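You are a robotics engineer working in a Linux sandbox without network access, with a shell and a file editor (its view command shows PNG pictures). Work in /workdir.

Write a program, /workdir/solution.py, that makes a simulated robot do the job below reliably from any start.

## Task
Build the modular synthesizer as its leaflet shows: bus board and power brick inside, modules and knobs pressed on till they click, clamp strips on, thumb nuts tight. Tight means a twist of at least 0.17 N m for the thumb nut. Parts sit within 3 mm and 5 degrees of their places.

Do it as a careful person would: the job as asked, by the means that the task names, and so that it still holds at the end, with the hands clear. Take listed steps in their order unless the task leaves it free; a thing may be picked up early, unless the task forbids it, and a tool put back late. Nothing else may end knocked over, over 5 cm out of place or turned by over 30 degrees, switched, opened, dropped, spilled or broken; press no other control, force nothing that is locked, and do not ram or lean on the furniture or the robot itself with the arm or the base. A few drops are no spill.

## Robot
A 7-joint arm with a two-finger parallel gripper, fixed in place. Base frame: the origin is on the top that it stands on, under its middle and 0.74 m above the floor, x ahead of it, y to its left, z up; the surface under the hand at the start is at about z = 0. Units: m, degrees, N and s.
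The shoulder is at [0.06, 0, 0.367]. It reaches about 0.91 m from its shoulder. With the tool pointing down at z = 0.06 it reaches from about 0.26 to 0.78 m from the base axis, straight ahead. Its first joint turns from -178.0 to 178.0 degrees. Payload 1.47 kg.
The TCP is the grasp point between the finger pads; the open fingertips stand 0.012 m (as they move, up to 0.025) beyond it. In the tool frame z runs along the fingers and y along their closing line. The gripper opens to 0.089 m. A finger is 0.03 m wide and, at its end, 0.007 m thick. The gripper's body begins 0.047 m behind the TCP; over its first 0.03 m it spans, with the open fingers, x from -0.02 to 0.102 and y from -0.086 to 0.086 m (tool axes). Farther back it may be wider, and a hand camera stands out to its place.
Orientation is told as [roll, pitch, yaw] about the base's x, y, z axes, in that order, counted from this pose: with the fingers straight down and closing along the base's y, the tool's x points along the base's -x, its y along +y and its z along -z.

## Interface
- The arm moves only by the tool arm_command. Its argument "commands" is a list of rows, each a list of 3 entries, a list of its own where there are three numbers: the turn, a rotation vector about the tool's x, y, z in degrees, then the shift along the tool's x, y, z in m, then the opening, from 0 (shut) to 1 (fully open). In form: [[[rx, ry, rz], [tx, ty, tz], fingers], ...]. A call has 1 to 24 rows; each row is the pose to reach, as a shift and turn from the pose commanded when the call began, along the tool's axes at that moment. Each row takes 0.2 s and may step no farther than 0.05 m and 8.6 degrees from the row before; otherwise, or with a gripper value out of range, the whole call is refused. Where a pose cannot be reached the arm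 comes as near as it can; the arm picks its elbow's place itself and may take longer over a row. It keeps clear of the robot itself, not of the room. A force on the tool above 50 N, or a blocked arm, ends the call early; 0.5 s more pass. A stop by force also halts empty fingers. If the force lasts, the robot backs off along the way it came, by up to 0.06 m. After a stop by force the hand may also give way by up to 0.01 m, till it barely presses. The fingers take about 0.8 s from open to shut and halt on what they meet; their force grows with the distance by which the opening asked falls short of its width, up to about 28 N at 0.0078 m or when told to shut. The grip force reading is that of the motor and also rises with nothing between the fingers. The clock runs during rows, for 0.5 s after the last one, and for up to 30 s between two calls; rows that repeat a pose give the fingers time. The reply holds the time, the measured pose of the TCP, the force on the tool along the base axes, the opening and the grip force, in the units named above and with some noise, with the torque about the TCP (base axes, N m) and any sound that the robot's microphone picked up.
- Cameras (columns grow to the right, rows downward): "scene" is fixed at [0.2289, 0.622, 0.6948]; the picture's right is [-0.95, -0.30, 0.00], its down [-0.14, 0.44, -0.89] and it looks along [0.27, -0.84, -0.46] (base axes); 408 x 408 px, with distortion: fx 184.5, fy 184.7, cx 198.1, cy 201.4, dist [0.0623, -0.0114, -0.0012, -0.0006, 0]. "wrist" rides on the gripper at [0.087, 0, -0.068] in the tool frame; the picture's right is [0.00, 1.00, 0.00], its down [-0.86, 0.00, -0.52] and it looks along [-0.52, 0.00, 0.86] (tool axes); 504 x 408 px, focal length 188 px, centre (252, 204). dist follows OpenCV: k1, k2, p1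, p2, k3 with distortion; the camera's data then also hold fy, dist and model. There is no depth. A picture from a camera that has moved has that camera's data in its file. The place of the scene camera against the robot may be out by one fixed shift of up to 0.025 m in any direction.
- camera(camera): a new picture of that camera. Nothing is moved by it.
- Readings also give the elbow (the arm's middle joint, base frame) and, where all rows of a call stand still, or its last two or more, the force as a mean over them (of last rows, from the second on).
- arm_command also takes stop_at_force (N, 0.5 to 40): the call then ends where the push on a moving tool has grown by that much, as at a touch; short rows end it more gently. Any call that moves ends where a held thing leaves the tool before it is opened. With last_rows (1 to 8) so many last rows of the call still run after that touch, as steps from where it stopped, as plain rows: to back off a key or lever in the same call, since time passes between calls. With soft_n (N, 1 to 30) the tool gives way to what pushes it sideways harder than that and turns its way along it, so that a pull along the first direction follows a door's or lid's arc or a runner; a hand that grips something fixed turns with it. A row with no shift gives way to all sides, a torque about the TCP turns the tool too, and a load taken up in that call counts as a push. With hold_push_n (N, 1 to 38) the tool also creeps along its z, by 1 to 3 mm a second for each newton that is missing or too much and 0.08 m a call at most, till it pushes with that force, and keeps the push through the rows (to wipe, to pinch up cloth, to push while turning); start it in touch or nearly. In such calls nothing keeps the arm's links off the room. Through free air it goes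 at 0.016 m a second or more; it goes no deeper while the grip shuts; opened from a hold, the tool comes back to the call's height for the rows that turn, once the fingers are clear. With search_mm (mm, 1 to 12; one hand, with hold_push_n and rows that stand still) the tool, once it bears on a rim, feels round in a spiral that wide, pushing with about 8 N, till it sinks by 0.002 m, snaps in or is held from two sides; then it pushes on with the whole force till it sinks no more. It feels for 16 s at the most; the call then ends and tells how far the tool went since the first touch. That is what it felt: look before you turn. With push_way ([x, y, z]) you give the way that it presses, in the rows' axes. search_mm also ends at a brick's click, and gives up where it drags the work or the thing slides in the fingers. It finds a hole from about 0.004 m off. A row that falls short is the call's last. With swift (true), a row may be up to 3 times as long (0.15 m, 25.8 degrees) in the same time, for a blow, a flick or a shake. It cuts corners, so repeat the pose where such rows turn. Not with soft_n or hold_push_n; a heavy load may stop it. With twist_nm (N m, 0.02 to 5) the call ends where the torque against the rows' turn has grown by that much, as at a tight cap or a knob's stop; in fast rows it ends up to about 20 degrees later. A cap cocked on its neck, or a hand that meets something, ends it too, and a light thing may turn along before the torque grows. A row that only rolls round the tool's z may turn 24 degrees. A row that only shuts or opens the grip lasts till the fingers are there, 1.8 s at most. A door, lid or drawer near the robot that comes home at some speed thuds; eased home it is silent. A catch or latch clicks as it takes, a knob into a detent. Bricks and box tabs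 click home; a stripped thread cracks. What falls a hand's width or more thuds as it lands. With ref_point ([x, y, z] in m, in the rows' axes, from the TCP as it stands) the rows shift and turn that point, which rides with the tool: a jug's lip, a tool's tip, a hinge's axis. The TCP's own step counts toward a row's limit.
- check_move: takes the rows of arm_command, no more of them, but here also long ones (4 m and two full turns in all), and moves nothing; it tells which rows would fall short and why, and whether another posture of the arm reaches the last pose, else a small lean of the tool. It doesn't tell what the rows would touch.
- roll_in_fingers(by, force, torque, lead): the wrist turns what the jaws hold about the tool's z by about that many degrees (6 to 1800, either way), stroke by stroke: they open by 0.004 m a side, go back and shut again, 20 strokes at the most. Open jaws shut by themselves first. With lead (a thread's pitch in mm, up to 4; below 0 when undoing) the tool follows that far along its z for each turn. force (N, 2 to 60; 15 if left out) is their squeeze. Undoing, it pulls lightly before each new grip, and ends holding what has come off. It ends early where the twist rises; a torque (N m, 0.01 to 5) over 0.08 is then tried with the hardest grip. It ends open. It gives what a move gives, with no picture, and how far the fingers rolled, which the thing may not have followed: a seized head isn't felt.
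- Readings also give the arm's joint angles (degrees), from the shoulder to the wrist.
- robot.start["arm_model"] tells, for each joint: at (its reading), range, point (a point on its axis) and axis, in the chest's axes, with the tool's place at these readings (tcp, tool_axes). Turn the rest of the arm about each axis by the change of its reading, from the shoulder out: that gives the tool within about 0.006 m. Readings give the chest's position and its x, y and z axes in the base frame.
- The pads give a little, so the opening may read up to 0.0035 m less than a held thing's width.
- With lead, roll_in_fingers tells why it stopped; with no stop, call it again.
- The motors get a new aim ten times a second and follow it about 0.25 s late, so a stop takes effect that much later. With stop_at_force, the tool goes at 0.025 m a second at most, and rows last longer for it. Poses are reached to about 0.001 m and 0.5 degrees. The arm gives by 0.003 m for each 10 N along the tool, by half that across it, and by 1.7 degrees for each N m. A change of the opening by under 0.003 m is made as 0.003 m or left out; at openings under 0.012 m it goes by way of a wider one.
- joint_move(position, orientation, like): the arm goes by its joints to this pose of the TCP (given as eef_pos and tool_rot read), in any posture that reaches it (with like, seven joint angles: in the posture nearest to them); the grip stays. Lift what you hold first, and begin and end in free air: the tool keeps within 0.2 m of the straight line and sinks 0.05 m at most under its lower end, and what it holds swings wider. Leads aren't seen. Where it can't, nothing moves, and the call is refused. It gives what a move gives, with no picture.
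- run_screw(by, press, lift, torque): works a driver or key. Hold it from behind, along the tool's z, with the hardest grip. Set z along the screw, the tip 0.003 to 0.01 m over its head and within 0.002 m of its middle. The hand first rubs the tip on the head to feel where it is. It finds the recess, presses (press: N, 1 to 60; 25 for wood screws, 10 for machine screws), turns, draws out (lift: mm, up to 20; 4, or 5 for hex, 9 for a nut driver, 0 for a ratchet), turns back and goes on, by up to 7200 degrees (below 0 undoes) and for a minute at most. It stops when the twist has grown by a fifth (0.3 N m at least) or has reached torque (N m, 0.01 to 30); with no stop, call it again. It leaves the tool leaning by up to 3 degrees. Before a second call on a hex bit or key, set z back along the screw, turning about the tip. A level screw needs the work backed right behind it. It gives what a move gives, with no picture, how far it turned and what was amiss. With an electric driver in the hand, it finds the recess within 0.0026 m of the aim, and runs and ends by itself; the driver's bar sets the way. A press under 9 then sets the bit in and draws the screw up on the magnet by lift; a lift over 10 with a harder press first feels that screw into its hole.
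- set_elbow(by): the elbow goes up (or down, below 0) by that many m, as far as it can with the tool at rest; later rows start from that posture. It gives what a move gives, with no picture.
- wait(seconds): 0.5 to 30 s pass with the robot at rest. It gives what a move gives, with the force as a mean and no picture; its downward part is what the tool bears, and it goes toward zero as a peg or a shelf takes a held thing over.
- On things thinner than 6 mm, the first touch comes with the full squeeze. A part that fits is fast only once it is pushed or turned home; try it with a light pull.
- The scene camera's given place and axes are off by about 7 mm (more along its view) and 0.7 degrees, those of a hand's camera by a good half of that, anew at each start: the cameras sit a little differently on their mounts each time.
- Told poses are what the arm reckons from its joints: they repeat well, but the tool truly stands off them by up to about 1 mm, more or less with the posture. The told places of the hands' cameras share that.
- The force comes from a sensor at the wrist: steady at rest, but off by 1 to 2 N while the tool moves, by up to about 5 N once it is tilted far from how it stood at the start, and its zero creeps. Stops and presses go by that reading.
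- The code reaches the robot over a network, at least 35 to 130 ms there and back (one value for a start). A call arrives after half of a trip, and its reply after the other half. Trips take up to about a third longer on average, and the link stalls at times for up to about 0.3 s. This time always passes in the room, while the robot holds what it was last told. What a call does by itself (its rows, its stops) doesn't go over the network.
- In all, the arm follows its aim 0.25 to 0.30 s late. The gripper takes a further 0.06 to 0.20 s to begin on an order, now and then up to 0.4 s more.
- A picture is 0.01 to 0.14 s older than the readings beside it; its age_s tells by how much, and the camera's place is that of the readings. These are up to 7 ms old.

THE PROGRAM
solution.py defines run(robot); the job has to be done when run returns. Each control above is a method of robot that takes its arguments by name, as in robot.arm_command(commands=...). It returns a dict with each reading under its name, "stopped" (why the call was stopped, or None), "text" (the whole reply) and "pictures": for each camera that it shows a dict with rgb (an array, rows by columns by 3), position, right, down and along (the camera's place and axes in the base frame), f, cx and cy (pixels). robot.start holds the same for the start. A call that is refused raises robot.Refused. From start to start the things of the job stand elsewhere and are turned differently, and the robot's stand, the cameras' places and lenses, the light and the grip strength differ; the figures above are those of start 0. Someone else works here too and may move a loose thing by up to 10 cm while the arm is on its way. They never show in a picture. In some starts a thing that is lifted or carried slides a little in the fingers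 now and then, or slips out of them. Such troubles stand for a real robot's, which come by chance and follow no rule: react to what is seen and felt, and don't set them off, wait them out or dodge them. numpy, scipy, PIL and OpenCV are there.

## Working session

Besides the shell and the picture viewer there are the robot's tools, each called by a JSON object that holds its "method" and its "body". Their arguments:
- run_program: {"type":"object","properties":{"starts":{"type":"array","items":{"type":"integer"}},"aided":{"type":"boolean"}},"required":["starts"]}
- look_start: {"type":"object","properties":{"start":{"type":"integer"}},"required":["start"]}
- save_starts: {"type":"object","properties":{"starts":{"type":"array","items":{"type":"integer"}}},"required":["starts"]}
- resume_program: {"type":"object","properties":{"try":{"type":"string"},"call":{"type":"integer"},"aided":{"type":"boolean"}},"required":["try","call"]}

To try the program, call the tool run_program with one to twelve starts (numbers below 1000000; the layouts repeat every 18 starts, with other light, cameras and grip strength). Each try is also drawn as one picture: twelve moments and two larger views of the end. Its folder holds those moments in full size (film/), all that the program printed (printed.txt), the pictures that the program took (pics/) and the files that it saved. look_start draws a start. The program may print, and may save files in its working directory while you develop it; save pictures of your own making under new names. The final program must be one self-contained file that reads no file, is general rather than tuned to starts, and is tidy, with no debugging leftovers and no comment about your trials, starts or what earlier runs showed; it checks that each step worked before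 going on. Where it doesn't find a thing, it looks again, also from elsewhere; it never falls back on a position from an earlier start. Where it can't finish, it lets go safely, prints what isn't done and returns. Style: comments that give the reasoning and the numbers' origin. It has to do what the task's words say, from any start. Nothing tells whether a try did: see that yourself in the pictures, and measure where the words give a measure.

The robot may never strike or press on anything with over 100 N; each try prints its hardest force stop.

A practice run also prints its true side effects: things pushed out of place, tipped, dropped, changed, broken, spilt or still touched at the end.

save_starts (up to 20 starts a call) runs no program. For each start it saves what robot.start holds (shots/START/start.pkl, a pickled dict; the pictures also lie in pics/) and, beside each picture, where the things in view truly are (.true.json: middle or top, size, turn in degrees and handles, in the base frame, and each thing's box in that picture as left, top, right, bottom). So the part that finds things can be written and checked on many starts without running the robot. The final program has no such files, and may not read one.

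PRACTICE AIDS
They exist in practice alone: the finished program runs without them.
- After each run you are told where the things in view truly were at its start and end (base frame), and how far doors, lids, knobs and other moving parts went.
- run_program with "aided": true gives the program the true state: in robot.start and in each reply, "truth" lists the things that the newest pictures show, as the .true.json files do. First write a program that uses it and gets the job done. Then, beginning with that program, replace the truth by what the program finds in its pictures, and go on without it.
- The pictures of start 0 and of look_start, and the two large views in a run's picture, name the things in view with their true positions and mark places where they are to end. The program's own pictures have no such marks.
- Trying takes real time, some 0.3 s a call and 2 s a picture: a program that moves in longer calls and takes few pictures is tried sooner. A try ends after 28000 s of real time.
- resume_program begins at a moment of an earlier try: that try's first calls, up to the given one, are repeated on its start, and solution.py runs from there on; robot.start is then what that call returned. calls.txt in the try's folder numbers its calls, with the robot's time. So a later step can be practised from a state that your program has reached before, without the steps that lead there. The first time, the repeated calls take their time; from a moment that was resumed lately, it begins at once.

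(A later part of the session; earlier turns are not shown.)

```bash
cd /workdir; cat dev/src/50_job.py
```

```text
# ----------------------------------------------------------------------------------------------
# The job
# ----------------------------------------------------------------------------------------------

STANDOFF = shift(z=-32)     # back along the tool from a grasp: the fingers are above any handle
LEANS = (0, 10, -10, 18, -18, 25, -25, 32, -32, 39, -39, 46, -46, 55, 67, 79, 90)
STEEP_LEANS = (50, 55, 45, 60, -30, -25, 0)     # to turn a fallen part; beyond -32 the camera meets the table
STEEPEST = 62               # at this lean the gripper's body is about to meet the table
RELEASE = 5.0               # how much wider than a part the jaws open to let it go
THREAD_PITCH = 1.0          # of the M6 studs
TWIST = 0.24                # N m; the task asks for 0.17 at least
TRIES = 14                  # a part that lies on its head needs three even if all goes well

# A hold taken with a lean: the tool's pose in the part's frame, and the openings before and after.
Grasp = namedtuple("Grasp", "tool opening width poor")


def grasp_of(hold, lean, play):
    """A leaning finger leads with one corner: that stays at the hold's depth, and it moves toward
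    the middle of the handle as the lean grows."""
    slant = np.radians(lean)
    ahead = turn(z=hold.heading)[:3, 0] * np.cos(slant) * lean / 50
    tips = hold.spot + FINGER_HALF_WIDTH * (abs(np.sin(slant)) * UP + ahead)
    tool = shift(*tips) @ hand(hold.heading, lean) @ shift(z=-tip_reach(hold.width))
    return Grasp(tool, hold.width + play, hold.width, hold.poor)


def set_down(shape, tool, opening):
    """The lie and the pose in which a held thing is left on a table at the origin, so that it or a
    finger just touches. `tool` is told in the thing's frame. A fallen one is turned a step toward
    upright, if the hand can lean that far and leaves it only a short way to drop. A tumbled one is
    turned till the hand leans by 55 degrees; the last 35 it falls by itself."""
    lies, righting = shape.part.lies, shape.righting
    if shape.tilts:
        righting = turn(*max(tilt_of(tool @ DOWN) - 55, 0) * unit(np.cross(UP, tool[:3, 2])))
    for lie, T in [(lies[lies.index(shape) - 1], righting)] * (shape is not shape.part) + [(shape, np.eye(4))]:
        T = shift(*-apply(T, shape.height / 2 * UP)) @ T
        T = shift(z=-min(lowest(T, shape.bulk), lowest(T @ tool, gripper_blocks(opening)))) @ T
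        if lie is shape or lowest(T, shape.bulk) < 8 and tilt_of(T @ tool @ DOWN) < STEEPEST:
            return lie, T


class Builder:
    def __init__(self, robot):
        self.arm = Arm(robot)
        self.scene = Scene(self.arm)
        self.grasp = None       # the grasp on the arm's load

    # -- planning

    def best_of(self, places, tool, opening, least, others=None):
        """Of the places for a part, the one where the hand at `tool` on it has the most room and
        the easiest wrist; None if it has less room than `least` or no reach at each of them."""
        arm, options = self.arm, []
        for place in places:
            T = place @ tool
            room = self.scene.room(T, gripper_blocks(opening), others)
            if room > least and tilt_of(T @ DOWN) < STEEPEST:
                hidden = self.scene.hidden(apply(place, 10 * UP), T @ STANDOFF)
                options.append((abs(arm.kin.roll(T)) / 45 - min(room, 5) + 6 * hidden, place))
        for _, place in sorted(options, key=lambda option: option[0]):
            if arm.kin.reaches(place @ tool) and arm.kin.reaches(place @ tool @ STANDOFF):
                return place
        return None

    def grasps(self, shape, place, others, turning):
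        """Ways to take a thing at this place, best first: its pose as taken, the grasp, and the
        room that is asked for the hand. If `turning`, only those fit to set it down less fallen."""
        def awkward(way):
            lean, hold = way
            return max(abs(lean), round(tilt_of(place @ hand(hold.heading, lean) @ DOWN)) - 5) + hold.poor

        ways = list(product(STEEP_LEANS, shape.holds)) if turning else sorted(product(LEANS, shape.holds), key=awkward)
        for (least, play), (lean, hold) in product(((1.5, 10), (0.3, 6)), ways):
            grasp = grasp_of(hold, lean, play)
            if shape.symmetry and clearance(grasp.tool, gripper_blocks(grasp.opening), np.eye(4), shape.bulk) < 0:
                continue
            if not turning or set_down(shape, grasp.tool, hold.width + RELEASE)[0] is not shape:
                origin = self.best_of([place @ spin for spin in shape.spins()], grasp.tool, grasp.opening, least, others)
                if origin is not None:
                    yield origin, grasp, least

    def plans(self, thing, seat):
        """Ways to move the thing, best first: its pose as taken, the grasp, and the turn with
        which it goes into the seat. That is None where it has to be set down and taken anew."""
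        shape, target = thing.shape, self.scene.seat_pose(seat)
        places = [target @ spin for spin in shape.spins() if shape is seat.shape]
        others = self.scene.besides(thing)
        makeshifts = []
        for turning in [True] * (shape is not seat.shape and not shape.tilts) + [False]:
            for origin, grasp, least in self.grasps(shape, thing.pose, others, turning):
                place = self.best_of(places * (not grasp.poor), grasp.tool, grasp.width + RELEASE, least, others)
                if place is None:
                    makeshifts.append((origin, grasp, None))
                else:
                    yield origin, grasp, inv(target) @ place
        yield from makeshifts

    def slides(self, thing):
        """Ways to slide a thing that leaves the fingers no room to where it does: the tool's pose
        with shut fingertips on the thing's top, and the shift. Where none is sure to help, those
        come first that tend to roll it upright."""
        scene, shape, others = self.scene, thing.shape, self.scene.besides(thing)
        top = at_height(levelled(thing.pose @ shift(z=shape.height / 2)), -lowest(DOWN @ thing.pose, shape.bulk))
        touches = [top @ turn(z=yaw) @ shift(aside, 0, tip_reach(0)) @ hand(0)
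                   for aside in (0, 6, -6, 12, -12) for yaw in range(0, 360, 90)]
        raised = shift(z=3) @ thing.pose
        tightest, makeshifts = min(scene.room(raised, shape.bulk, others) - 1, 0), []
        for heading in (0, 180, 90, 270, 45, 135, 225, 315):
            for distance in range(12, 61, 8):
                way = shift(*distance * (top @ turn(z=heading))[:3, 0])
                free = (T for T in touches if all(scene.room(end, gripper_blocks(0), others) > 1
                                                  and self.arm.kin.reaches(end) for end in (T, way @ T)))
                touch = next(free, None)
                if touch is None or scene.room(way @ raised, shape.bulk, others) < tightest:
                    break
                if any(least > 1 for _, _, least in islice(self.grasps(shape, way @ thing.pose, others, False), 1)):
                    yield touch, way
                    break
                makeshifts.append((way[:3, 3] @ thing.pose[:3, 2] - distance / 10, touch, way))
        for _, touch, way in sorted(makeshifts, key=lambda makeshift: makeshift[0]):
            yield touch, way

    # -- taking and carrying

    def take(self, thing, origin, grasp):
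        arm, scene, shape = self.arm, self.scene, thing.shape
        thing.pose = origin
        arm.opening = grasp.opening
        if not arm.travel(origin @ grasp.tool @ STANDOFF):
            raise Trouble(f"the hand did not get over the {shape.name}")
        # Close to the case the camera may be unable to see it once more.
        found = scene.hidden(thing.centre, arm.tool) > 0.3 or scene.confirm(thing, scene.snap()) and thing.shape is shape
        if not found or gap(thing.pose, origin)[0] > 8 or gap(thing.pose, origin)[1] > 12:
            raise Trouble(f"the {shape.name} is not where it was")
        goal = thing.pose @ grasp.tool
        arm.through([goal @ STANDOFF, goal @ shift(z=-18), goal, goal], (48, 48, 3, 3), stop_at_force=4)
        if gap(arm.tool, goal)[0] < 2.5:
            if arm.stopped:     # closing lengthens the fingers by up to 2 mm
                arm.through([arm.aim @ shift(z=-2)])
            arm.grip(0)
        if abs(arm.width - grasp.width) > 2.5:
            arm.grip(grasp.opening)
            arm.through([arm.aim @ STANDOFF])
            scene.lose(thing)
            raise Trouble(f"the fingers did not get hold of the {shape.name}")
        # The jaws centre and square the part; how it stands between them is what was seen.
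        seen = inv(arm.tool) @ thing.pose @ grasp.tool
        scene.loose.remove(thing)
        self.grasp, arm.load = grasp, Thing(shape, shift(seen[0, 3], 0, seen[2, 3]) @ inv(grasp.tool))
        arm.clicks = 0

    def slide(self, thing, touch, way):
        """The pads grip far better than the bench does, so a light push on its top takes a thing along."""
        arm = self.arm
        arm.opening = 0
        if arm.travel(touch @ STANDOFF) and arm.lower(touch, 12, 15):
            arm.send([arm.aim] * 3, hold_push_n=4)
            arm.through([way @ arm.aim], 3, hold_push_n=4)
            thing.pose = way @ thing.pose
        arm.through([arm.aim @ STANDOFF])
        self.scene.lose(thing)

    def is_fast(self):
        """Tries the load with a light pull: the arm gives by 3 mm at 10 N, and no part weighs 3 N."""
        arm = self.arm
        arm.through([shift(z=3) @ arm.aim] * 3)
        fast = arm.force[2] < -4.5
        arm.through([shift(z=-3) @ arm.aim])
        return fast

    def check_load(self, before):
        """Notices a load that has left the fingers since the tool was at `before`. The stop comes
        late, so the load is to be looked for some 50 mm back along the way."""
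        arm, load = self.arm, self.arm.load
        if arm.width < self.grasp.width - 3:
            arm.load = None
            back = (before - arm.tool)[:2, 3]
            below = shift(*unit(back) * min(norm(back), 50)) @ levelled(arm.tool @ load.pose)
            self.scene.lose(Thing(load.shape.part, at_height(below, self.scene.floor_under(below[:3, 3]))))
            raise Trouble(f"the {load.shape.name} slipped out of the fingers")

    def measure_load(self, view):
        """Finds how the load now stands in the fingers. One picture does not tell a shift along the
        line of sight, so the load is taken to have slid straight down, and a long one to have swung."""
        arm, load = self.arm, self.arm.load
        T = arm.tool @ load.pose
        pivot = levelled(inv(load.pose) @ shift(z=tip_reach(arm.width) - 5) @ DOWN)
        options = [(fit([view], load.shape, T, (0.5, 0.2, 0.3, 0.2, 0.5, 0.3), 2, pivot), 0.06)]
        slips = ((2, 0.7, 0.03), (2, 8, 0)) if load.shape.radius > 50 else ((0.5, 0.5, 0.03),)
        for sunk, (aside, swing, bonus) in product((0, 4, 8), slips):
            slack = (aside, 0.3, 3, 0.3, swing, 0.5)
            options.append((fit([view], load.shape, shift(z=-sunk) @ T, slack, 4, pivot), bonus))
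        # The less a fit assumes, the likelier it is.
        T = max(options, key=lambda option: view.support(load.shape, option[0]) + option[1])[0]
        load.pose = inv(arm.tool) @ T
        return view.behind([(T, load.shape.bulk)])

    def carry(self, place):
        """Carries the load over this place. True if it got there."""
        arm, before = self.arm, self.arm.tool
        arrived = arm.travel(arm.overhead(place @ inv(arm.load.pose)))
        if not arrived:     # empty jaws need a moment to shut
            arm.send([arm.aim] * 4)
        self.check_load(before)
        return arrived

    def aim_at(self, seat, spin):
        """Carries the load over the seat and measures both there. Gives the tool's pose for the seat."""
        arm, scene = self.arm, self.scene
        for _ in range(6):
            if self.carry(scene.seat_pose(seat, seat.proud) @ spin) and scene.track_case(self.measure_load(scene.snap())):
                goal = scene.seat_pose(seat, seat.proud) @ spin @ inv(arm.load.pose)
                if gap(goal, arm.tool)[1] < 3:
                    return goal
        raise Trouble(f"the {seat.shape.name} could not be brought over its seat")

    def let_go(self):
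        """Opens and backs off. Gives the thing as it was left."""
        arm = self.arm
        thing = Thing(arm.load.shape, arm.tool @ arm.load.pose)
        arm.grip(self.grasp.width + RELEASE)
        arm.load = None
        self.scene.lose(thing)
        arm.through([arm.aim @ STANDOFF] * 2)
        return thing

    def put(self, seat, spin):
        """Sets the load into the seat. It is in if it comes to rest well down its guides. A nut or
        knob that stops early bears on the end of its stud or shaft, and is felt onto it. A nut has
        so short a way down its stud that the height alone does not tell, so it is always felt."""
        arm = self.arm
        for attempt in range(4):
            goal = self.aim_at(seat, spin)
            touched = arm.lower(goal, seat.guided + 9, 6)
            early = arm.tool[2, 3] - goal[2, 3]
            doubtful = seat.shape is NUT or early > 1.5 and (attempt or seat.shape is KNOB)
            if touched and doubtful and early < seat.guided + 5:
                arm.send([arm.aim] * 4, hold_push_n=8, search_mm=4, push_way=(-UP @ arm.aim[:3, :3]).tolist())
            self.check_load(goal)
            if touched and arm.tool[2, 3] - goal[2, 3] < min(seat.guided / 2, 4):
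                return self.let_go()
        raise Trouble(f"the {seat.shape.name} does not go into its seat")

    def bare_places(self):
        """Poses for the load on bare spots round the case where it can also be taken up again."""
        arm, scene, shape = self.arm, self.scene, self.arm.load.shape
        tool, opening = inv(arm.load.pose), self.grasp.width + RELEASE
        lie, left = set_down(shape, tool, opening)
        spots = [grounded(scene.bench @ shift(x, y)) for x in range(-260, 301, 40) for y in range(-200, 241, 40)]
        # The hand leans most freely in the middle of the arm's reach.
        for spot in sorted(spots, key=lambda T: abs(arm.kin.polar(T)[0] - 470) + gap(T, arm.tool)[0]):
            turned = [spot @ turn(z=yaw) for yaw in range(0, 360, 90 if shape.radius > 30 else 45)]
            places = [shift(z=0.5) @ T @ left for T in turned
                      if scene.is_bare(T, lie) and any(self.grasps(lie, T, None, lie is not lie.part))]
            place = self.best_of(places, tool, opening, 0)
            if place is not None:
                yield place

    def park(self):
        """Sets the load down where it can be taken anew. An early touch shows that a spot is taken,
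        unless it comes as early at the next spot: then the load hangs lower than was thought."""
        arm, expected = self.arm, 0
        for place in islice(self.bare_places(), 4):
            goal = place @ inv(arm.load.pose)
            if self.carry(place):
                arm.lower(goal, 15 + 25 * (arm.load.shape is not arm.load.shape.part), 5)
                self.check_load(goal)
                early = arm.tool[2, 3] - goal[2, 3]
                if early < 7 or abs(early - expected) < 3:
                    return self.let_go()
                expected = early
        raise Trouble("there is no free spot")

    # -- taking a part home

    def upright_over(self, place, tool, opening):
        place = self.best_of([levelled(place) @ turn(z=yaw) for yaw in range(0, 360, 15)], tool, opening, -np.inf)
        if place is None:
            raise Trouble("a pose is out of reach")
        return place @ tool

    def press(self, seat):
        """Pushes on the part's top with shut fingertips, harder and harder till it clicks; held by
        its sides it would slip first."""
        arm, scene = self.arm, self.scene
        if arm.clicks:      # it has gone home already
            return
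        top = scene.seat_pose(seat, seat.proud + seat.shape.height)
        goal = self.upright_over(top, shift(z=tip_reach(0)) @ hand(0), 0)
        if gap(at_height(goal, arm.aim[2, 3]), arm.aim)[0] < 3 and tilt_of(arm.aim @ DOWN) < 1.5:
            goal = shift(*goal[:3, 3]) @ pose(levelled(arm.aim @ DOWN)[:3, :3]) @ DOWN
        else:
            arm.travel(shift(z=15) @ goal)
        arm.grip(0)
        if not arm.lower(goal, 5, 4) or arm.tool[2, 3] > goal[2, 3] + 3:
            arm.through([shift(z=25) @ arm.aim])
            raise Trouble(f"the {seat.shape.name} does not stand at the height of its seat")
        for force in (15, 23, 30, 38):
            if not arm.clicks:
                arm.send([arm.aim] * 7, hold_push_n=force)
        for _ in range(3):      # each mm adds 3.3 N, and push fits take up to 45 N
            if not arm.clicks and not arm.stopped:
                arm.send([shift(z=-1) @ arm.aim] * 3)
        arm.through([shift(z=40) @ arm.aim])
        if not arm.clicks:
            raise Trouble(f"the {seat.shape.name} did not click")

    def tighten(self, seat):
        """Takes the nut with an upright hand on the stud's axis and rolls it down the thread."""
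        arm, scene = self.arm, self.scene
        grasp = grasp_of(NUT.holds[0], 0, 8)
        goal = self.upright_over(scene.seat_pose(seat, seat.proud), grasp.tool, grasp.opening)
        arm.opening = grasp.opening
        arm.travel(goal @ STANDOFF)
        on_case = inv(scene.case.pose) @ goal
        if not scene.track_case(scene.snap()):
            raise Trouble("the case has moved")
        goal = scene.case.pose @ on_case
        if not arm.through([goal @ STANDOFF, goal, goal], stop_at_force=4):
            arm.through([arm.aim @ STANDOFF])
            raise Trouble("the fingers did not get down to the nut")
        # The nut has six turns to go, and a call makes about three.
        tight = any("torque" in str(arm.call("roll_in_fingers", by=1080, torque=TWIST, lead=THREAD_PITCH)["stopped"])
                    for _ in range(4))
        arm.through([arm.aim @ STANDOFF] * 2)
        if not tight:
            raise Trouble("the nut does not come tight")
        if not scene.sits(seat, scene.snap()):
            raise Trouble("the nut is tight but not down on the strip")

    # -- the whole

    def bring(self, seat, choice):
        """Gets a part into the seat, by another plan for each choice. Gives the thing as it was
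        left there, or None if it first had to be moved to where it can be taken to suit the seat."""
        arm, scene = self.arm, self.scene
        place = scene.seat_pose(seat)
        thing = scene.locate(seat.shape, place[:3, 3])
        plans = list(islice(self.plans(thing, seat), choice + 1))
        if not plans:
            slides = list(islice(self.slides(thing), choice + 1))
            if not slides:
                raise Trouble(f"there is no way to take the {seat.shape.name}")
            self.slide(thing, *slides[-1])
            return None
        origin, grasp, spin = plans[-1]
        self.take(thing, origin, grasp)
        seated = any(gap(thing.pose, scene.seat_pose(other))[0] < other.proud + 5 for other in SEATS if other.shape is thing.shape)
        if seat.finish and seated and self.is_fast():
            left = self.let_go()
            if gap(thing.pose, place)[0] > seat.proud + 5:
                left.view = thing.view
                scene.visits += [left.centre] * TRIES
                raise Trouble(f"the {seat.shape.name} that was taken is fast in another seat")
            arm.clicks += 1
            return left
        if spin is None:
            self.park()
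            return None
        left = self.put(seat, spin)
        if not scene.sits(seat, scene.snap(), seat.proud):
            raise Trouble(f"the {seat.shape.name} is not seen in its seat")
        return left

    def finish(self, seat, thing):
        scene = self.scene
        scene.loose.remove(thing)       # the hand is to go for it, not to keep clear of it
        try:
            if seat.finish:
                getattr(self, seat.finish)(seat)
        except Trouble:
            scene.lose(thing)
            raise
        scene.set_built(scene.built + [seat])

    def install(self, seat):
        """Fills one seat. After any trouble it starts over from what the camera shows."""
        troubles = 0
        for _ in range(TRIES):
            try:
                if self.arm.load:
                    self.park()
                thing = self.bring(seat, troubles // 2)
                if thing:
                    self.finish(seat, thing)
                    return
            except Trouble as trouble:
                troubles += 1
                print(f"Once more: {trouble}.")
        raise Trouble(f"the {seat.shape.name} could not be fitted")

    def review(self, seats):
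        """Looks the case over, and counts as loose again what is no longer in its seat."""
        scene = self.scene
        view = scene.look(scene.case.centre, 190, yaw_of(scene.case.pose))
        for seat in seats:
            if seat in scene.built and not scene.sits(seat, view):
                scene.set_built([other for other in scene.built if other is not seat])
                scene.lose(Thing(seat.shape, scene.seat_pose(seat)))

    def build(self):
        scene = self.scene
        scene.find_case()
        scene.survey(list(dict.fromkeys(seat.shape for seat in SEATS)), NEAR_BY)
        for step in STEPS:
            for _ in range(3):
                for seat in step:
                    if seat not in scene.built:
                        self.install(seat)
                self.review(step)
                if all(seat in scene.built for seat in step):
                    break
            else:
                raise Trouble("a part does not stay in its seat")

    def retire(self):
        """Sets down what is still held and takes the hand clear."""
        arm = self.arm
        if arm.load:
            with suppress(Trouble):
                self.park()
        if arm.load:
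            arm.lower(shift(z=-lowest(arm.aim @ arm.load.pose, arm.load.shape.bulk)) @ arm.aim, TRAVEL_HEIGHT, 4)
            self.let_go()
        arm.through([arm.overhead(arm.aim, 2 * TRAVEL_HEIGHT)])


def run(robot):
    builder = Builder(robot)
    for action in (builder.build, builder.retire):
        try:
            action()
        except Trouble as trouble:
            print(f"Stopped: {trouble}.")
    left = [seat.shape.name for seat in SEATS if seat not in builder.scene.built]
    print("Not fitted: " + ", ".join(left) if left else "The synthesizer is built.")
```

```bash
cd /workdir; cat dev/src/10_head.py dev/src/20_arm.py
```

```text
"""Builds the modular synthesizer in the order of its leaflet.

All finding is done with the hand camera: wire models of the things are matched to the edges in
its pictures. Each part is looked at from two sides, taken, looked at again in the hand together
with the case, lowered till it touches, and checked by its height and by one more picture."""
from collections import namedtuple
from contextlib import suppress
from copy import copy
from itertools import islice, product

import cv2
import numpy as np
from scipy.optimize import least_squares
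from scipy.spatial.transform import Rotation

MM = 1e-3
UP = np.array([0.0, 0.0, 1.0])


class Trouble(Exception):
    """A step did not work out; the caller may look again and repeat it."""


# ----------------------------------------------------------------------------------------------
# Poses are 4 x 4 matrices, blocks are pairs of corners. Lengths are in mm, angles in degrees.
# ----------------------------------------------------------------------------------------------

def pose(axes=np.eye(3), place=(0, 0, 0)):
    T = np.eye(4)
    T[:3, :3], T[:3, 3] = axes, place
    return T


def shift(x=0.0, y=0.0, z=0.0):
    return pose(place=(x, y, z))


def turn(x=0.0, y=0.0, z=0.0):
    return pose(Rotation.from_rotvec([x, y, z], degrees=True).as_matrix())


def nudge(change):
    return shift(*change[:3]) @ turn(*change[3:])


def inv(T):
    return pose(T[:3, :3].T, -T[:3, :3].T @ T[:3, 3])


def apply(T, points):
    return np.asarray(points, float) @ T[:3, :3].T + T[:3, 3]


def turn_of(T):
    return Rotation.from_matrix(T[:3, :3]).as_rotvec(degrees=True)


def yaw_of(T):
    return np.degrees(np.arctan2(T[1, 0], T[0, 0]))


def tilt_of(T):
    return np.degrees(np.arccos(np.clip(T[2, 2], -1, 1)))


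def wrap(angle):
    return (angle + 180) % 360 - 180


def norm(v):
    return np.linalg.norm(v, axis=-1)


def unit(v):
    return v / np.maximum(norm(v), 1e-9)[..., None]


def gap(A, B):
    """Distance and angle between two poses."""
    return norm(A[:3, 3] - B[:3, 3]), norm(turn_of(inv(A) @ B))


def at_height(T, z):
    return shift(z=z - T[2, 3]) @ T


def levelled(T):
    return shift(*T[:3, 3]) @ turn(z=yaw_of(T))


def grounded(T):
    return at_height(levelled(T), 0)


def box(x, y, z):
    """A block as its least and greatest corner. A single number stands for plus and minus that."""
    return np.array([(-v, v) if np.isscalar(v) else sorted(v) for v in (x, y, z)], float).T


def lowest(T, blocks):
    return T[2, 3] + (blocks * T[2, :3]).min(1).sum(1).min()


def blocked(eye, points, blocks):
    """Which points lie behind one of the blocks, seen from the eye."""
    if not len(blocks):
        return np.zeros(len(points), bool)
    ray = (points - eye)[:, None, None, :]
    t = (np.asarray(blocks) - eye) / np.where(np.abs(ray) < 1e-9, 1e-9, ray)
    enter, leave = t.min(2).max(2), t.max(2).min(2)
    return ((enter < leave) & (enter < 1) & (leave > 0)).any(1)


def clearance(A, blocks_a, B, blocks_b):
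    """The room between two sets of blocks, by separating axes; below zero where they overlap."""
    T = inv(A) @ B
    R = T[:3, :3]
    axes = np.r_[np.eye(3), R.T, np.cross(np.eye(3)[:, None], R.T[None]).reshape(9, 3)]
    axes = unit(axes[norm(axes) > 0.01])
    between = apply(T, blocks_b.mean(1))[None] - blocks_a.mean(1)[:, None]
    reach = (np.ptp(blocks_a, axis=1) @ np.abs(axes).T)[:, None] + np.ptp(blocks_b, axis=1) @ np.abs(axes @ R).T
    return (np.abs(between @ axes.T) - reach / 2).max(2).min()


# ----------------------------------------------------------------------------------------------
# The arm
# ----------------------------------------------------------------------------------------------

DOWN = turn(y=180)          # the tool's axes at roll = pitch = yaw = 0
FULL_OPENING = 89.0
FINGER_HALF_WIDTH = 15.0
TRAVEL_HEIGHT = 88.0        # the highest thing on the way is a nut just set on its stud, 77 mm
STAND = np.array([box((-150, 132), 146, (0, 102)), box((-10, 130), 70, (0, 450))])      # and the column on it


def tip_reach(width):
    """How far the fingertips stand beyond the TCP: they swing on 55 mm links, from 12 mm
    when open to 25 mm when nearly shut."""
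    return np.sqrt(55.0 ** 2 - (width / 2 - 9.0) ** 2) - 30.0


def hand(heading, lean=0.0):
    """The tool pointing down with its camera on the side `heading`, leaning about the jaws'
    closing line so that the fingers point `lean` degrees toward the camera's side."""
    return turn(z=heading + 180) @ DOWN @ turn(y=lean)


def gripper_blocks(width):
    """The gripper's bulk in the tool frame. A finger is 7 mm thick at its end and gains 0.3 mm for
    each mm up to its knuckle. The last block is the camera with its bracket."""
    tip, half = tip_reach(width), width / 2
    blocks = [box(39, 60, (-260, -47))]
    for side in (-1, 1):
        for start, end, thickness in ((0, 7, 9), (7, 16, 11.5), (16, 36, 17), (36, 50, 26), (50, 85, 42)):
            blocks.append(box(FINGER_HALF_WIDTH, (side * half, side * (half + thickness)), (tip - end, tip - start)))
    return np.array(blocks + [box((39, 102), 45, (-100, -47))])


class Kinematics:
    """The chain of joints told in robot.start, to judge reach and to pick postures."""

    def __init__(self, start):
        model = start["arm_model"]
        chest = pose(np.array(start["chest axes"]).T, np.array(start["chest position"]) / MM)
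        self.zero = np.radians(model["at"])
        self.limits = np.radians(model["range"])
        self.points = apply(chest, np.array(model["point"]) / MM)
        self.axes = unit(np.array(model["axis"]) @ chest[:3, :3].T)
        axes = Rotation.from_matrix(np.array(model["tool_axes"]).T).as_matrix()
        self.tool = chest @ pose(axes, np.array(model["tcp"]) / MM)

    def polar(self, T):
        """Distance and bearing of a pose from the first joint's axis."""
        x, y = T[:2, 3] - self.points[0, :2]
        return np.hypot(x, y), np.degrees(np.arctan2(y, x))

    def roll(self, T):
        """About the last joint's angle at T; it is zero with the camera on the outer side."""
        return wrap(self.polar(T)[1] - yaw_of(T))

    def forward(self, q):
        T, points, axes = np.eye(4), [], []
        turns = Rotation.from_rotvec(self.axes * (q - self.zero)[:, None]).as_matrix()
        for R, point, axis in zip(turns, self.points, self.axes):
            points.append(apply(T, point))
            axes.append(T[:3, :3] @ axis)
            T = T @ pose(R, point - R @ point)
        return T @ self.tool, np.array(points), np.array(axes)

    def posture(self, T):
        """Joint angles for T with the elbow up. None where a joint would be near its end, or the
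        wrist, which is some 80 mm thick, below the travel height."""
        low, high = self.limits[:, 0] + np.radians(6), self.limits[:, 1] - np.radians(6)
        low[3] = np.radians(14)     # straighter than this the elbow gains under 5 mm and locks up
        low[4], high[4] = np.radians([-95, 95])     # the wrist cannot flip over on a straight way
        q = np.radians([self.polar(T)[1], 15, 0, 110, 0, 55, self.roll(T)])
        mobility = np.array([1, 1, 0.3, 1, 1, 1, 1])    # joint 3 would swing the elbow sideways
        lever = 300.0                                    # mm per radian, to weigh turns with shifts
        for _ in range(30):
            tool, points, axes = self.forward(q)
            error = np.r_[T[:3, 3] - tool[:3, 3], lever * np.radians(turn_of(T @ inv(tool)))]
            if norm(error) < 0.3:
                return np.degrees(q) if points[5, 2] > TRAVEL_HEIGHT + 40 else None
            J = np.r_[np.cross(axes, tool[:3, 3] - points).T, lever * axes.T] * mobility
            step = mobility * (J.T @ np.linalg.solve(J @ J.T + 25 * np.eye(6), error))
            q = np.clip(q + step * min(1, 0.3 / np.abs(step).max()), low, high)
        return None

    def reaches(self, T):
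        """The arm refuses poses in which its gripper, reckoned some 145 mm wide, meets its stand."""
        return clearance(T, gripper_blocks(62), np.eye(4), STAND) > 0 and self.posture(T) is not None

    def raised(self, T, by):
        """T higher up, and moved toward the middle of the arm's reach as far as that takes."""
        distance, bearing = self.polar(T)
        way = turn(z=bearing)[:2, 0] * np.sign(450 - distance)
        options = [shift(*aside * way, by) @ T for aside in range(0, 90, 10)]
        return next(filter(self.reaches, options), options[0])


class Arm:
    """Moves the tool to poses in the base frame and keeps the newest readings."""

    def __init__(self, robot):
        self.robot = robot
        self.kin = Kinematics(robot.start)
        self.opening = FULL_OPENING
        self.load = None        # what is held: a Thing whose pose is in the tool frame
        self.clicks = 0
        self.short = False      # whether the last rows fell short for want of reach
        self._read(robot.start)

    def _read(self, reply):
        axes = Rotation.from_euler("xyz", reply["tool_rot"], degrees=True).as_matrix()
        self.tool = pose(axes, np.array(reply["eef_pos"]) / MM) @ DOWN
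        self.aim = self.tool
        self.width = reply["width"] / MM
        self.force = np.array(reply["ft_force"])
        self.joints = np.array(reply["joint angles"])
        self.stopped = bool(reply["stopped"])
        self.clicks += any(word in str(reply.get("heard")) for word in ("snap", "click"))

    def call(self, control, **arguments):
        try:
            reply = getattr(self.robot, control)(**arguments)
        except self.robot.Refused as refusal:
            raise Trouble(f"{control} was refused: {refusal}") from None
        self._read(reply)
        return reply

    def send(self, poses, **options):
        """Rows count from the pose last commanded. That is not told and the readings scatter
        round it by some 0.3 mm, so it is carried along here and only eased toward them."""
        steps = [inv(self.aim) @ T for T in poses]
        rows = [[turn_of(step).round(4).tolist(), (step[:3, 3] * MM).round(6).tolist(),
                 float(min(self.opening / FULL_OPENING, 1))] for step in steps]
        self.call("arm_command", commands=rows, **options)
        distance, angle = gap(self.tool, poses[-1])
        arrived = distance < 2.5 and angle < 1.5 and not self.stopped
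        self.short = not (arrived or self.stopped or "hold_push_n" in options)
        if arrived and "hold_push_n" not in options:
            error = inv(poses[-1]) @ self.tool
            self.aim = poses[-1] @ nudge(0.25 * np.r_[error[:3, 3], turn_of(error)])
        return arrived

    def through(self, goals, steps=48.0, **options):
        """Straight lines through the goals, in rows of these lengths. True if it got to the end."""
        poses = [self.aim]
        for goal, step in zip(goals, np.broadcast_to(steps, len(goals))):
            start = poses[-1]
            way = inv(start) @ goal
            count = int(max(norm(way[:3, 3]) / step, norm(turn_of(way)) / 8.0)) + 1
            poses += [start @ nudge(np.r_[way[:3, 3], turn_of(way)] * (k + 1) / count) for k in range(count)]
        return all(self.send(poses[k:k + 24], **options) for k in range(1, len(poses), 24))

    def grip(self, opening):
        self.opening = opening
        self.send([self.aim] * 2)

    def lower(self, goal, feel, beyond):
        """Comes straight down on the goal and up to `beyond` past it. True if it touched. Over the
        last `feel` mm it goes at 10 mm/s, so that the stop's lag of 0.25 s adds under 10 N."""
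        feel = min(feel, max(self.aim[2, 3] - goal[2, 3], 0))
        self.through([at_height(goal, self.aim[2, 3]), shift(z=feel) @ goal, shift(z=-beyond) @ goal],
                     (48, 48, 2), stop_at_force=4)
        return self.stopped

    def headroom(self, T):
        """How high over the table the hand and its load are at the pose T."""
        low = lowest(T, gripper_blocks(self.opening))
        return min(low, lowest(T @ self.load.pose, self.load.shape.bulk)) if self.load else low

    def overhead(self, T, height=TRAVEL_HEIGHT):
        """T raised, if need be, till the hand and its load are this high over the table."""
        missing = height - self.headroom(T)
        return self.kin.raised(T, missing) if missing > 1 else T

    def glide(self, goal):
        """Up, across and down to the goal. The way across follows a blend of the two postures,
        so the wrist turns the way round that it can go. True if it got there."""
        start, end = self.overhead(self.aim), self.overhead(goal)
        first, last = self.kin.posture(start), self.kin.posture(end)
        if last is None:
            raise Trouble("a pose is out of reach")
        first = self.joints if first is None else first
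        count = int(max(gap(start, end)[0] / 38, np.abs(last - first).max() / 15)) + 1
        way = [start] if gap(start, self.aim)[0] > 1 else []
        for s in np.arange(1, count) / count:
            T = self.kin.forward(np.radians(first + s * (last - first)))[0]
            way.append(at_height(T, start[2, 3] + s * (end[2, 3] - start[2, 3])))
        return self.through(way + [end, goal, goal])

    def swing(self, goal):
        """Goes by the joints into the elbow-up posture at the goal, high above the table."""
        posture = self.kin.posture(goal)
        if posture is None:
            raise Trouble("a pose is out of reach")
        angles = Rotation.from_matrix((goal @ DOWN)[:3, :3]).as_euler("xyz", degrees=True)
        self.call("joint_move", position=(goal[:3, 3] * MM).tolist(), orientation=angles.tolist(),
                  like=posture.tolist())

    def hop(self, goal):
        """Swings over the goal. On such a way the tool may sink by 50 mm, and a long load dips."""
        height = TRAVEL_HEIGHT + 50 + (self.load.shape.radius / 3 if self.load else 0)
        self.through([self.overhead(self.aim, height)])
        if not self.stopped and self.headroom(self.tool) > height - 25:
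            with suppress(Trouble):
                self.swing(self.overhead(goal, height))

    def travel(self, goal):
        """Goes to the goal over all things on the bench. True if it got there. Left to itself the
        elbow drifts sideways, down toward the bench or into a joint's end; a hop sets that right.
        A load is taken on one only if the arm has fallen short."""
        upright = self.kin.posture(self.aim)
        drifted = upright is None or np.abs(upright - self.joints)[[0, 2, 4]].max() > 40
        first = drifted and (self.short or not self.load and gap(self.aim, goal)[0] > 100)
        self.stopped = False
        for by_joints in (first, True):
            if by_joints:
                self.hop(goal)
            if not self.stopped and self.glide(goal):
                return True
            if self.stopped:
                break
        return False
```

```bash
cd /workdir; cat dev/src/40_parts.py
```

```text
# ----------------------------------------------------------------------------------------------
# The kit. Sizes were measured in the hand camera's pictures, heights of seats by touch.
# ----------------------------------------------------------------------------------------------

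# A way to take a part: the lowest spot for the middle of the fingertips, the side that the
# camera is on (the jaws close across that), the part's width there, and for a poor hold how many
# degrees of extra lean it is worth to avoid it. A poor hold only serves to set the part down elsewhere.
Hold = namedtuple("Hold", "spot heading width poor", defaults=[0])

PITCH = 40.64                       # 8 units of the Eurorack grid: the width of a module's slot
STUD_X, STUD_Y = 122.0, 58.0
SHAFT_Y = 33.0
REST_HEIGHT = 18.0                  # of the ribs on which the strips and the bus board are laid out


def case_shape():
    """The case; x runs along it, and y from the brick's bay toward the bus board's pins."""
    shape = Shape("case", 50, 360)
    shape.levels = (0.0,)
    shape.blocks.append(box(103, 56, (0, 9)))
    for side in (-1, 1):
        cheek = (side * 102.8, side * 139.6)
        shape.rectangle(cheek, 72.2, 50)
        shape.blocks += [box(cheek, 72.2, (0, 50)), box(103, (side * 56, side * 72.5), (0, 48)),
                         box(103, (side * 65.2, side * 72.5), (0, 50))]
        for y, z, inward, key in ((56, 48, 1, BRIGHTER), (65.2, 50, 1, BRIGHTER), (72.5, 50, -1, ANY)):
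            shape.edge((-100, side * y, z), (100, side * y, z), (0, side * inward, 0), key, spacing=6)
        shape.edge((side * 102.4, -52, 9.5), (side * 102.4, 52, 9.5), (-side, 0, 0), spacing=6)
        shape.ring(side * 61, 26, 12, 6.7, GOLDEN)
        shape.solids.append(box(3, 3, (9, 22)) + (side * 61, 26, 0))
        shape.solids += [box(1.5, (51, 56) * np.array(side), (9, 46)) + (k * PITCH / 2, 0, 0) for k in (-3, -1, 1, 3)]
        for y in (-STUD_Y, STUD_Y):
            shape.ring(side * STUD_X, y, 68, 2.3, count=8)
            shape.solids.append(box(3, 3, (50, 68)) + (side * STUD_X, y, 0))
    shape.rectangle(28.5, (-47.6, -4.6), 14, BRIGHTER)
    shape.rectangle(25.6, (-44.7, -7.5), 14, DARKER)
    shape.solids.append(box(28.5, (-47.6, -4.6), (9, 14)))
    shape.mark((-27, 27), range(-40, -10, 4), 14, (5, 0, 0))
    shape.paint("walnut", (-130, -112, 112, 130), (-40, -20, 0, 20, 40), 50)
    return shape


def tray_shape(x, y):
    shape = Shape("tray", 12, 180)
    shape.levels = (0.0,)
    shape.blocks.append(box(x, y, (0, 4)))
    for side in (-1, 1):    # the corners are rounded, so the rim's edges stop short of them
        for inset, key in ((0, DARKER), (5.5, BRIGHTER)):
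            a, b = side * (x - inset), side * (y - inset)
            shape.edge((a, 12 - y, 12), (a, y - 12, 12), (-side, 0, 0), key, spacing=6)
            shape.edge((12 - x, b, 12), (x - 12, b, 12), (0, -side, 0), key, spacing=6)
        shape.solids += [box((side * x, side * (x - 5)), y, (0, 12.5)), box(x, (side * y, side * (y - 5)), (0, 12.5))]
    return shape


def bus_shape():
    shape = Shape("bus board", 2, 180)
    shape.levels = (REST_HEIGHT, 6.0)      # on its rest, or half off it
    shape.guesses = [turn(x=angle) for angle in (-40, -20, 20, 40)]
    shape.cuboid(92.3, 20, (0, 2), GREENER)
    for x in PITCH * np.arange(-2, 3):
        shape.cuboid((x - 5, x + 5), 11.3, (2, 12.5), BLACK_ON_GREEN)
        shape.rectangle((x - 2.1, x + 2.1), 10, 12.8, GOLD_ON_BLACK)
    for x in (-61, 61):
        shape.ring(x, 0, 2, 3.4, count=8)
    shape.paint("green", (-71, -51, -27, -14, 14, 27, 51, 71), (-12, 0, 12), 2)
    shape.holds = [Hold((x, 0, 4.5), 90, 10) for x in (0, -PITCH, PITCH)]      # by a header
    return shape


def brick_shape():
    shape = Shape("power brick", 18, 180)
    shape.rectangle(24.4, 17.4, 18.2, BRIGHTER, spacing=3)
    for x, side in product(range(-18, 19, 6), (-1, 1)):      # its seven vents
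        shape.edge((x + 0.9 * side, -12, 18.2), (x + 0.9 * side, 12, 18.2), (-side, 0, 0), DARKER, spacing=6)
    shape.solids.append(box(25, 18, (0, 18)))
    shape.paint("grey", (-21, 21), (-15, 0, 15), 18.2)
    shape.holds = [Hold((0, 0, 8.5), 90, 50), Hold((0, 0, 8.5), 0, 36)]        # above the bay's fence
    for aside in (0, 14, -14, 24, -24):     # where it lies hemmed in: by its top edge or a corner
        shape.holds += [Hold((0, aside, 13), 90, 50, 20 + abs(aside)), Hold((aside, 0, 13), 0, 36, 20 + abs(aside))]
    return shape


def module_shape(name, colour, shafts):
    """A module; its name is printed on the side that goes to the case's front, at y below zero."""
    shape = Shape(f"{name} module", 22, 360)
    shape.rectangle(20, 64.3, 22.2)
    shape.cuboid(4.7, 10.2, (22, 44), DARKER, 3)
    shape.blocks += [box(20, 64.3, (20, 22)), box(16, 54.4, (0, 20))]
    shape.solids += [box(3, (y - 3, y + 3), (22, 37)) for y in shafts]
    # The word at the back is under 13 mm long; the name is 22 mm long with one shaft, 32 with two.
    letters = np.arange(7.5, 10.6 if len(shafts) == 1 else 15.1, 0.75)
    shape.mark(np.r_[-letters, letters], (-17.5, -16.5, -15.5), 22.2, (0, 4.5, 0))
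    if len(shafts) == 1:    # four jacks take the second shaft's place
        shape.mark((-12, -9, -6, 6, 9, 12), (-28, -41), 23, (0, 6.5, 0))
    shape.paint(colour, (-14, 14), (-56, -48, 24, 34, 44, 56), 22.2)
    shape.holds = [Hold((0, 0, 27), heading, width) for heading, width in ((90, 10), (-90, 10), (0, 22), (180, 22))]

    # It may lean on something, lie on its side (79 degrees) or on its handle (125), and then shows its body.
    tumbled = Shape(shape.name, 22, 360)
    tumbled.cuboid(20, 64.3, (20, 22.2), ANY)
    tumbled.cuboid(16, 54.4, (0, 20), ANY)
    tumbled.cuboid(4.7, 10.2, (22, 44), DARKER, 3)
    tumbled.solids, tumbled.marks, tumbled.paints = shape.solids, shape.marks, shape.paints
    tumbled.tilts = [turn(y=side * roll) for roll in (30, 55, 79, 125) for side in (-1, 1)] + [turn(x=20), turn(x=-20)]
    # Where the handle lies against something, only a corner of it can be pinched.
    tumbled.holds = shape.holds + [Hold((x, 0, 27), heading, 22, 2 * abs(x)) for x in (-8, 8, -16, 16) for heading in (0, 180)]
    shape.may_lie_as(tumbled)
    return shape


def strip_shape():
    shape = Shape("clamp strip", 8, 180)
    shape.levels = (REST_HEIGHT, 2.0)
    shape.proof = LIKELY        # rails, rims and the mat's lines all look somewhat like it
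    shape.rectangle(134, 7.9, 8.1)
    for x in (-STUD_X, STUD_X):
        shape.ring(x, 0, 8.1, 3.9, DARKER)
    shape.blocks.append(box(134, 8, (0, 8)))
    shape.paint("grey", range(-110, 111, 20), (0,), 8.1)
    # Half a slot off its middle the fingers pass between two shafts, and the camera sees one hole.
    shape.holds = [Hold((PITCH / 2, 0, 2), 0, 16), Hold((PITCH / 2, 0, 2), 180, 16)]
    shape.holds += [Hold((x, 0, 2), heading, 16, x) for x in (80, 110, 128) for heading in (0, 180)]

    on_edge = Shape(shape.name, 16, 180)
    on_edge.cuboid(134, 4, (0, 16), ANY)
    on_edge.rectangle(134, 4, 16.1)
    on_edge.paint("grey", range(-110, 111, 20), (0,), 16.1)
    on_edge.holds = [Hold((x, 0, 5), heading, 8, x) for x in (0, 80, 110, 128) for heading in (0, 180)]
    shape.may_lie_as(on_edge, turn(x=45))       # from 27 degrees on it falls flat by itself
    return shape


def add_falls(shape, radius, depth):
    """A round part may lie on its side, with its top toward +x, or on its head. A quarter turn in
    the hand brings it one lie nearer to upright. On its side it is taken at the top's end, so that
    the fingers reach only a few mm below it once it stands."""
    side = shape.laid(turn(y=90), radius, 360)
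    side.guesses = [turn(z=angle) for angle in range(45, 360, 45)]
    side.holds = [Hold((6, 0, 2.5), heading, 2 * radius) for heading in (180, 0)]
    shape.may_lie_as(side, turn(y=-80))
    head = shape.laid(turn(y=180), depth, 0)
    head.holds = [Hold((0, 0, 2.5), heading, 2 * radius) for heading in (180, 0)]
    shape.may_lie_as(head, turn(y=-87))


def nut_shape():
    """A knurled head, 9 mm high, on a narrow boss."""
    shape = Shape("thumb nut", 14, 0)
    shape.barrel(12.1, 5.3, 14.2, GOLDEN)
    shape.barrel(7, 0, 5.3, ANY)
    for z, face in ((14.2, UP), (0, -UP)):
        shape.ring(0, 0, z, 3, DARKER, face, count=14)
    shape.paint("brass", (-7, -4, 4, 7), (-6, 6), 10)
    shape.holds = [Hold((0, 0, 3.5), 0, 24)]
    add_falls(shape, 12, 10)
    return shape


def knob_shape():
    shape = Shape("knob", 17, 0)
    shape.barrel(9.9, 0, 16.5, DARKER)
    shape.ring(0, 0, 17.3, 7.5, BRIGHTER, count=24)
    shape.ring(0, 0, 0, 3.2, ANY, -UP, count=8)
    shape.solids.append(box(7.5, 7.5, (16.5, 17)))
    shape.paint("black", (-3, 3), (-3, 3), 12)
    shape.holds = [Hold((0, 0, 4.5), 0, 20)]
    add_falls(shape, 10, 17)
    return shape


CASE, BUS, BRICK, STRIP, NUT, KNOB = case_shape(), bus_shape(), brick_shape(), strip_shape(), nut_shape(), knob_shape()
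TRAYS = (tray_shape(120.5, 148.5), tray_shape(105.5, 93.5))
# The modules from left to right, as the leaflet shows them: name, colour and the shafts' places.
RACK = (("red", "red", (-SHAFT_Y, SHAFT_Y)), ("blue", "blue", (SHAFT_Y,)), ("yellow", "yellow", (-SHAFT_Y, SHAFT_Y)),
        ("green", "green", (SHAFT_Y,)), ("white", "grey", (SHAFT_Y,)))

# A part's place in the case; by how much it stands above that when only set down; how far it slides
# down its pins, fence, ribs, stud or shaft to get there; and what takes it home.
Seat = namedtuple("Seat", "shape place proud guided finish")

# The leaflet's steps. It has the knobs last, and they would leave the fingers no room at the strips.
STEPS = (
    [Seat(BUS, (0, 26, 13), 0, 9, None), Seat(BRICK, (0, -26, 8), 0, 6, None)],
    [Seat(module_shape(*module), ((k - 2) * PITCH, 0, 28), 0.9, 17, "press") for k, module in enumerate(RACK)],
    [Seat(STRIP, (0, y, 50), 0, 18, None) for y in (STUD_Y, -STUD_Y)],
    [Seat(NUT, (x * STUD_X, y * STUD_Y, 58), 5.3, 4.7, "tighten") for x, y in ((-1, 1), (1, -1), (1, 1), (-1, -1))],
    [Seat(KNOB, ((k - 2) * PITCH, y, 52), 1.0, 12, "press") for k, module in enumerate(RACK) for y in module[2]],
)
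SEATS = [seat for step in STEPS for seat in step]

FIXTURES = np.array([box(2000, 2000, (-50, 0)), *STAND])        # the table and the robot
# The leaflets stand behind the mat; the hand keeps out of that part of the bench, told in the case's frame.
LEAFLETS = np.array([box(900, (335, 700), (0, 300))])
```

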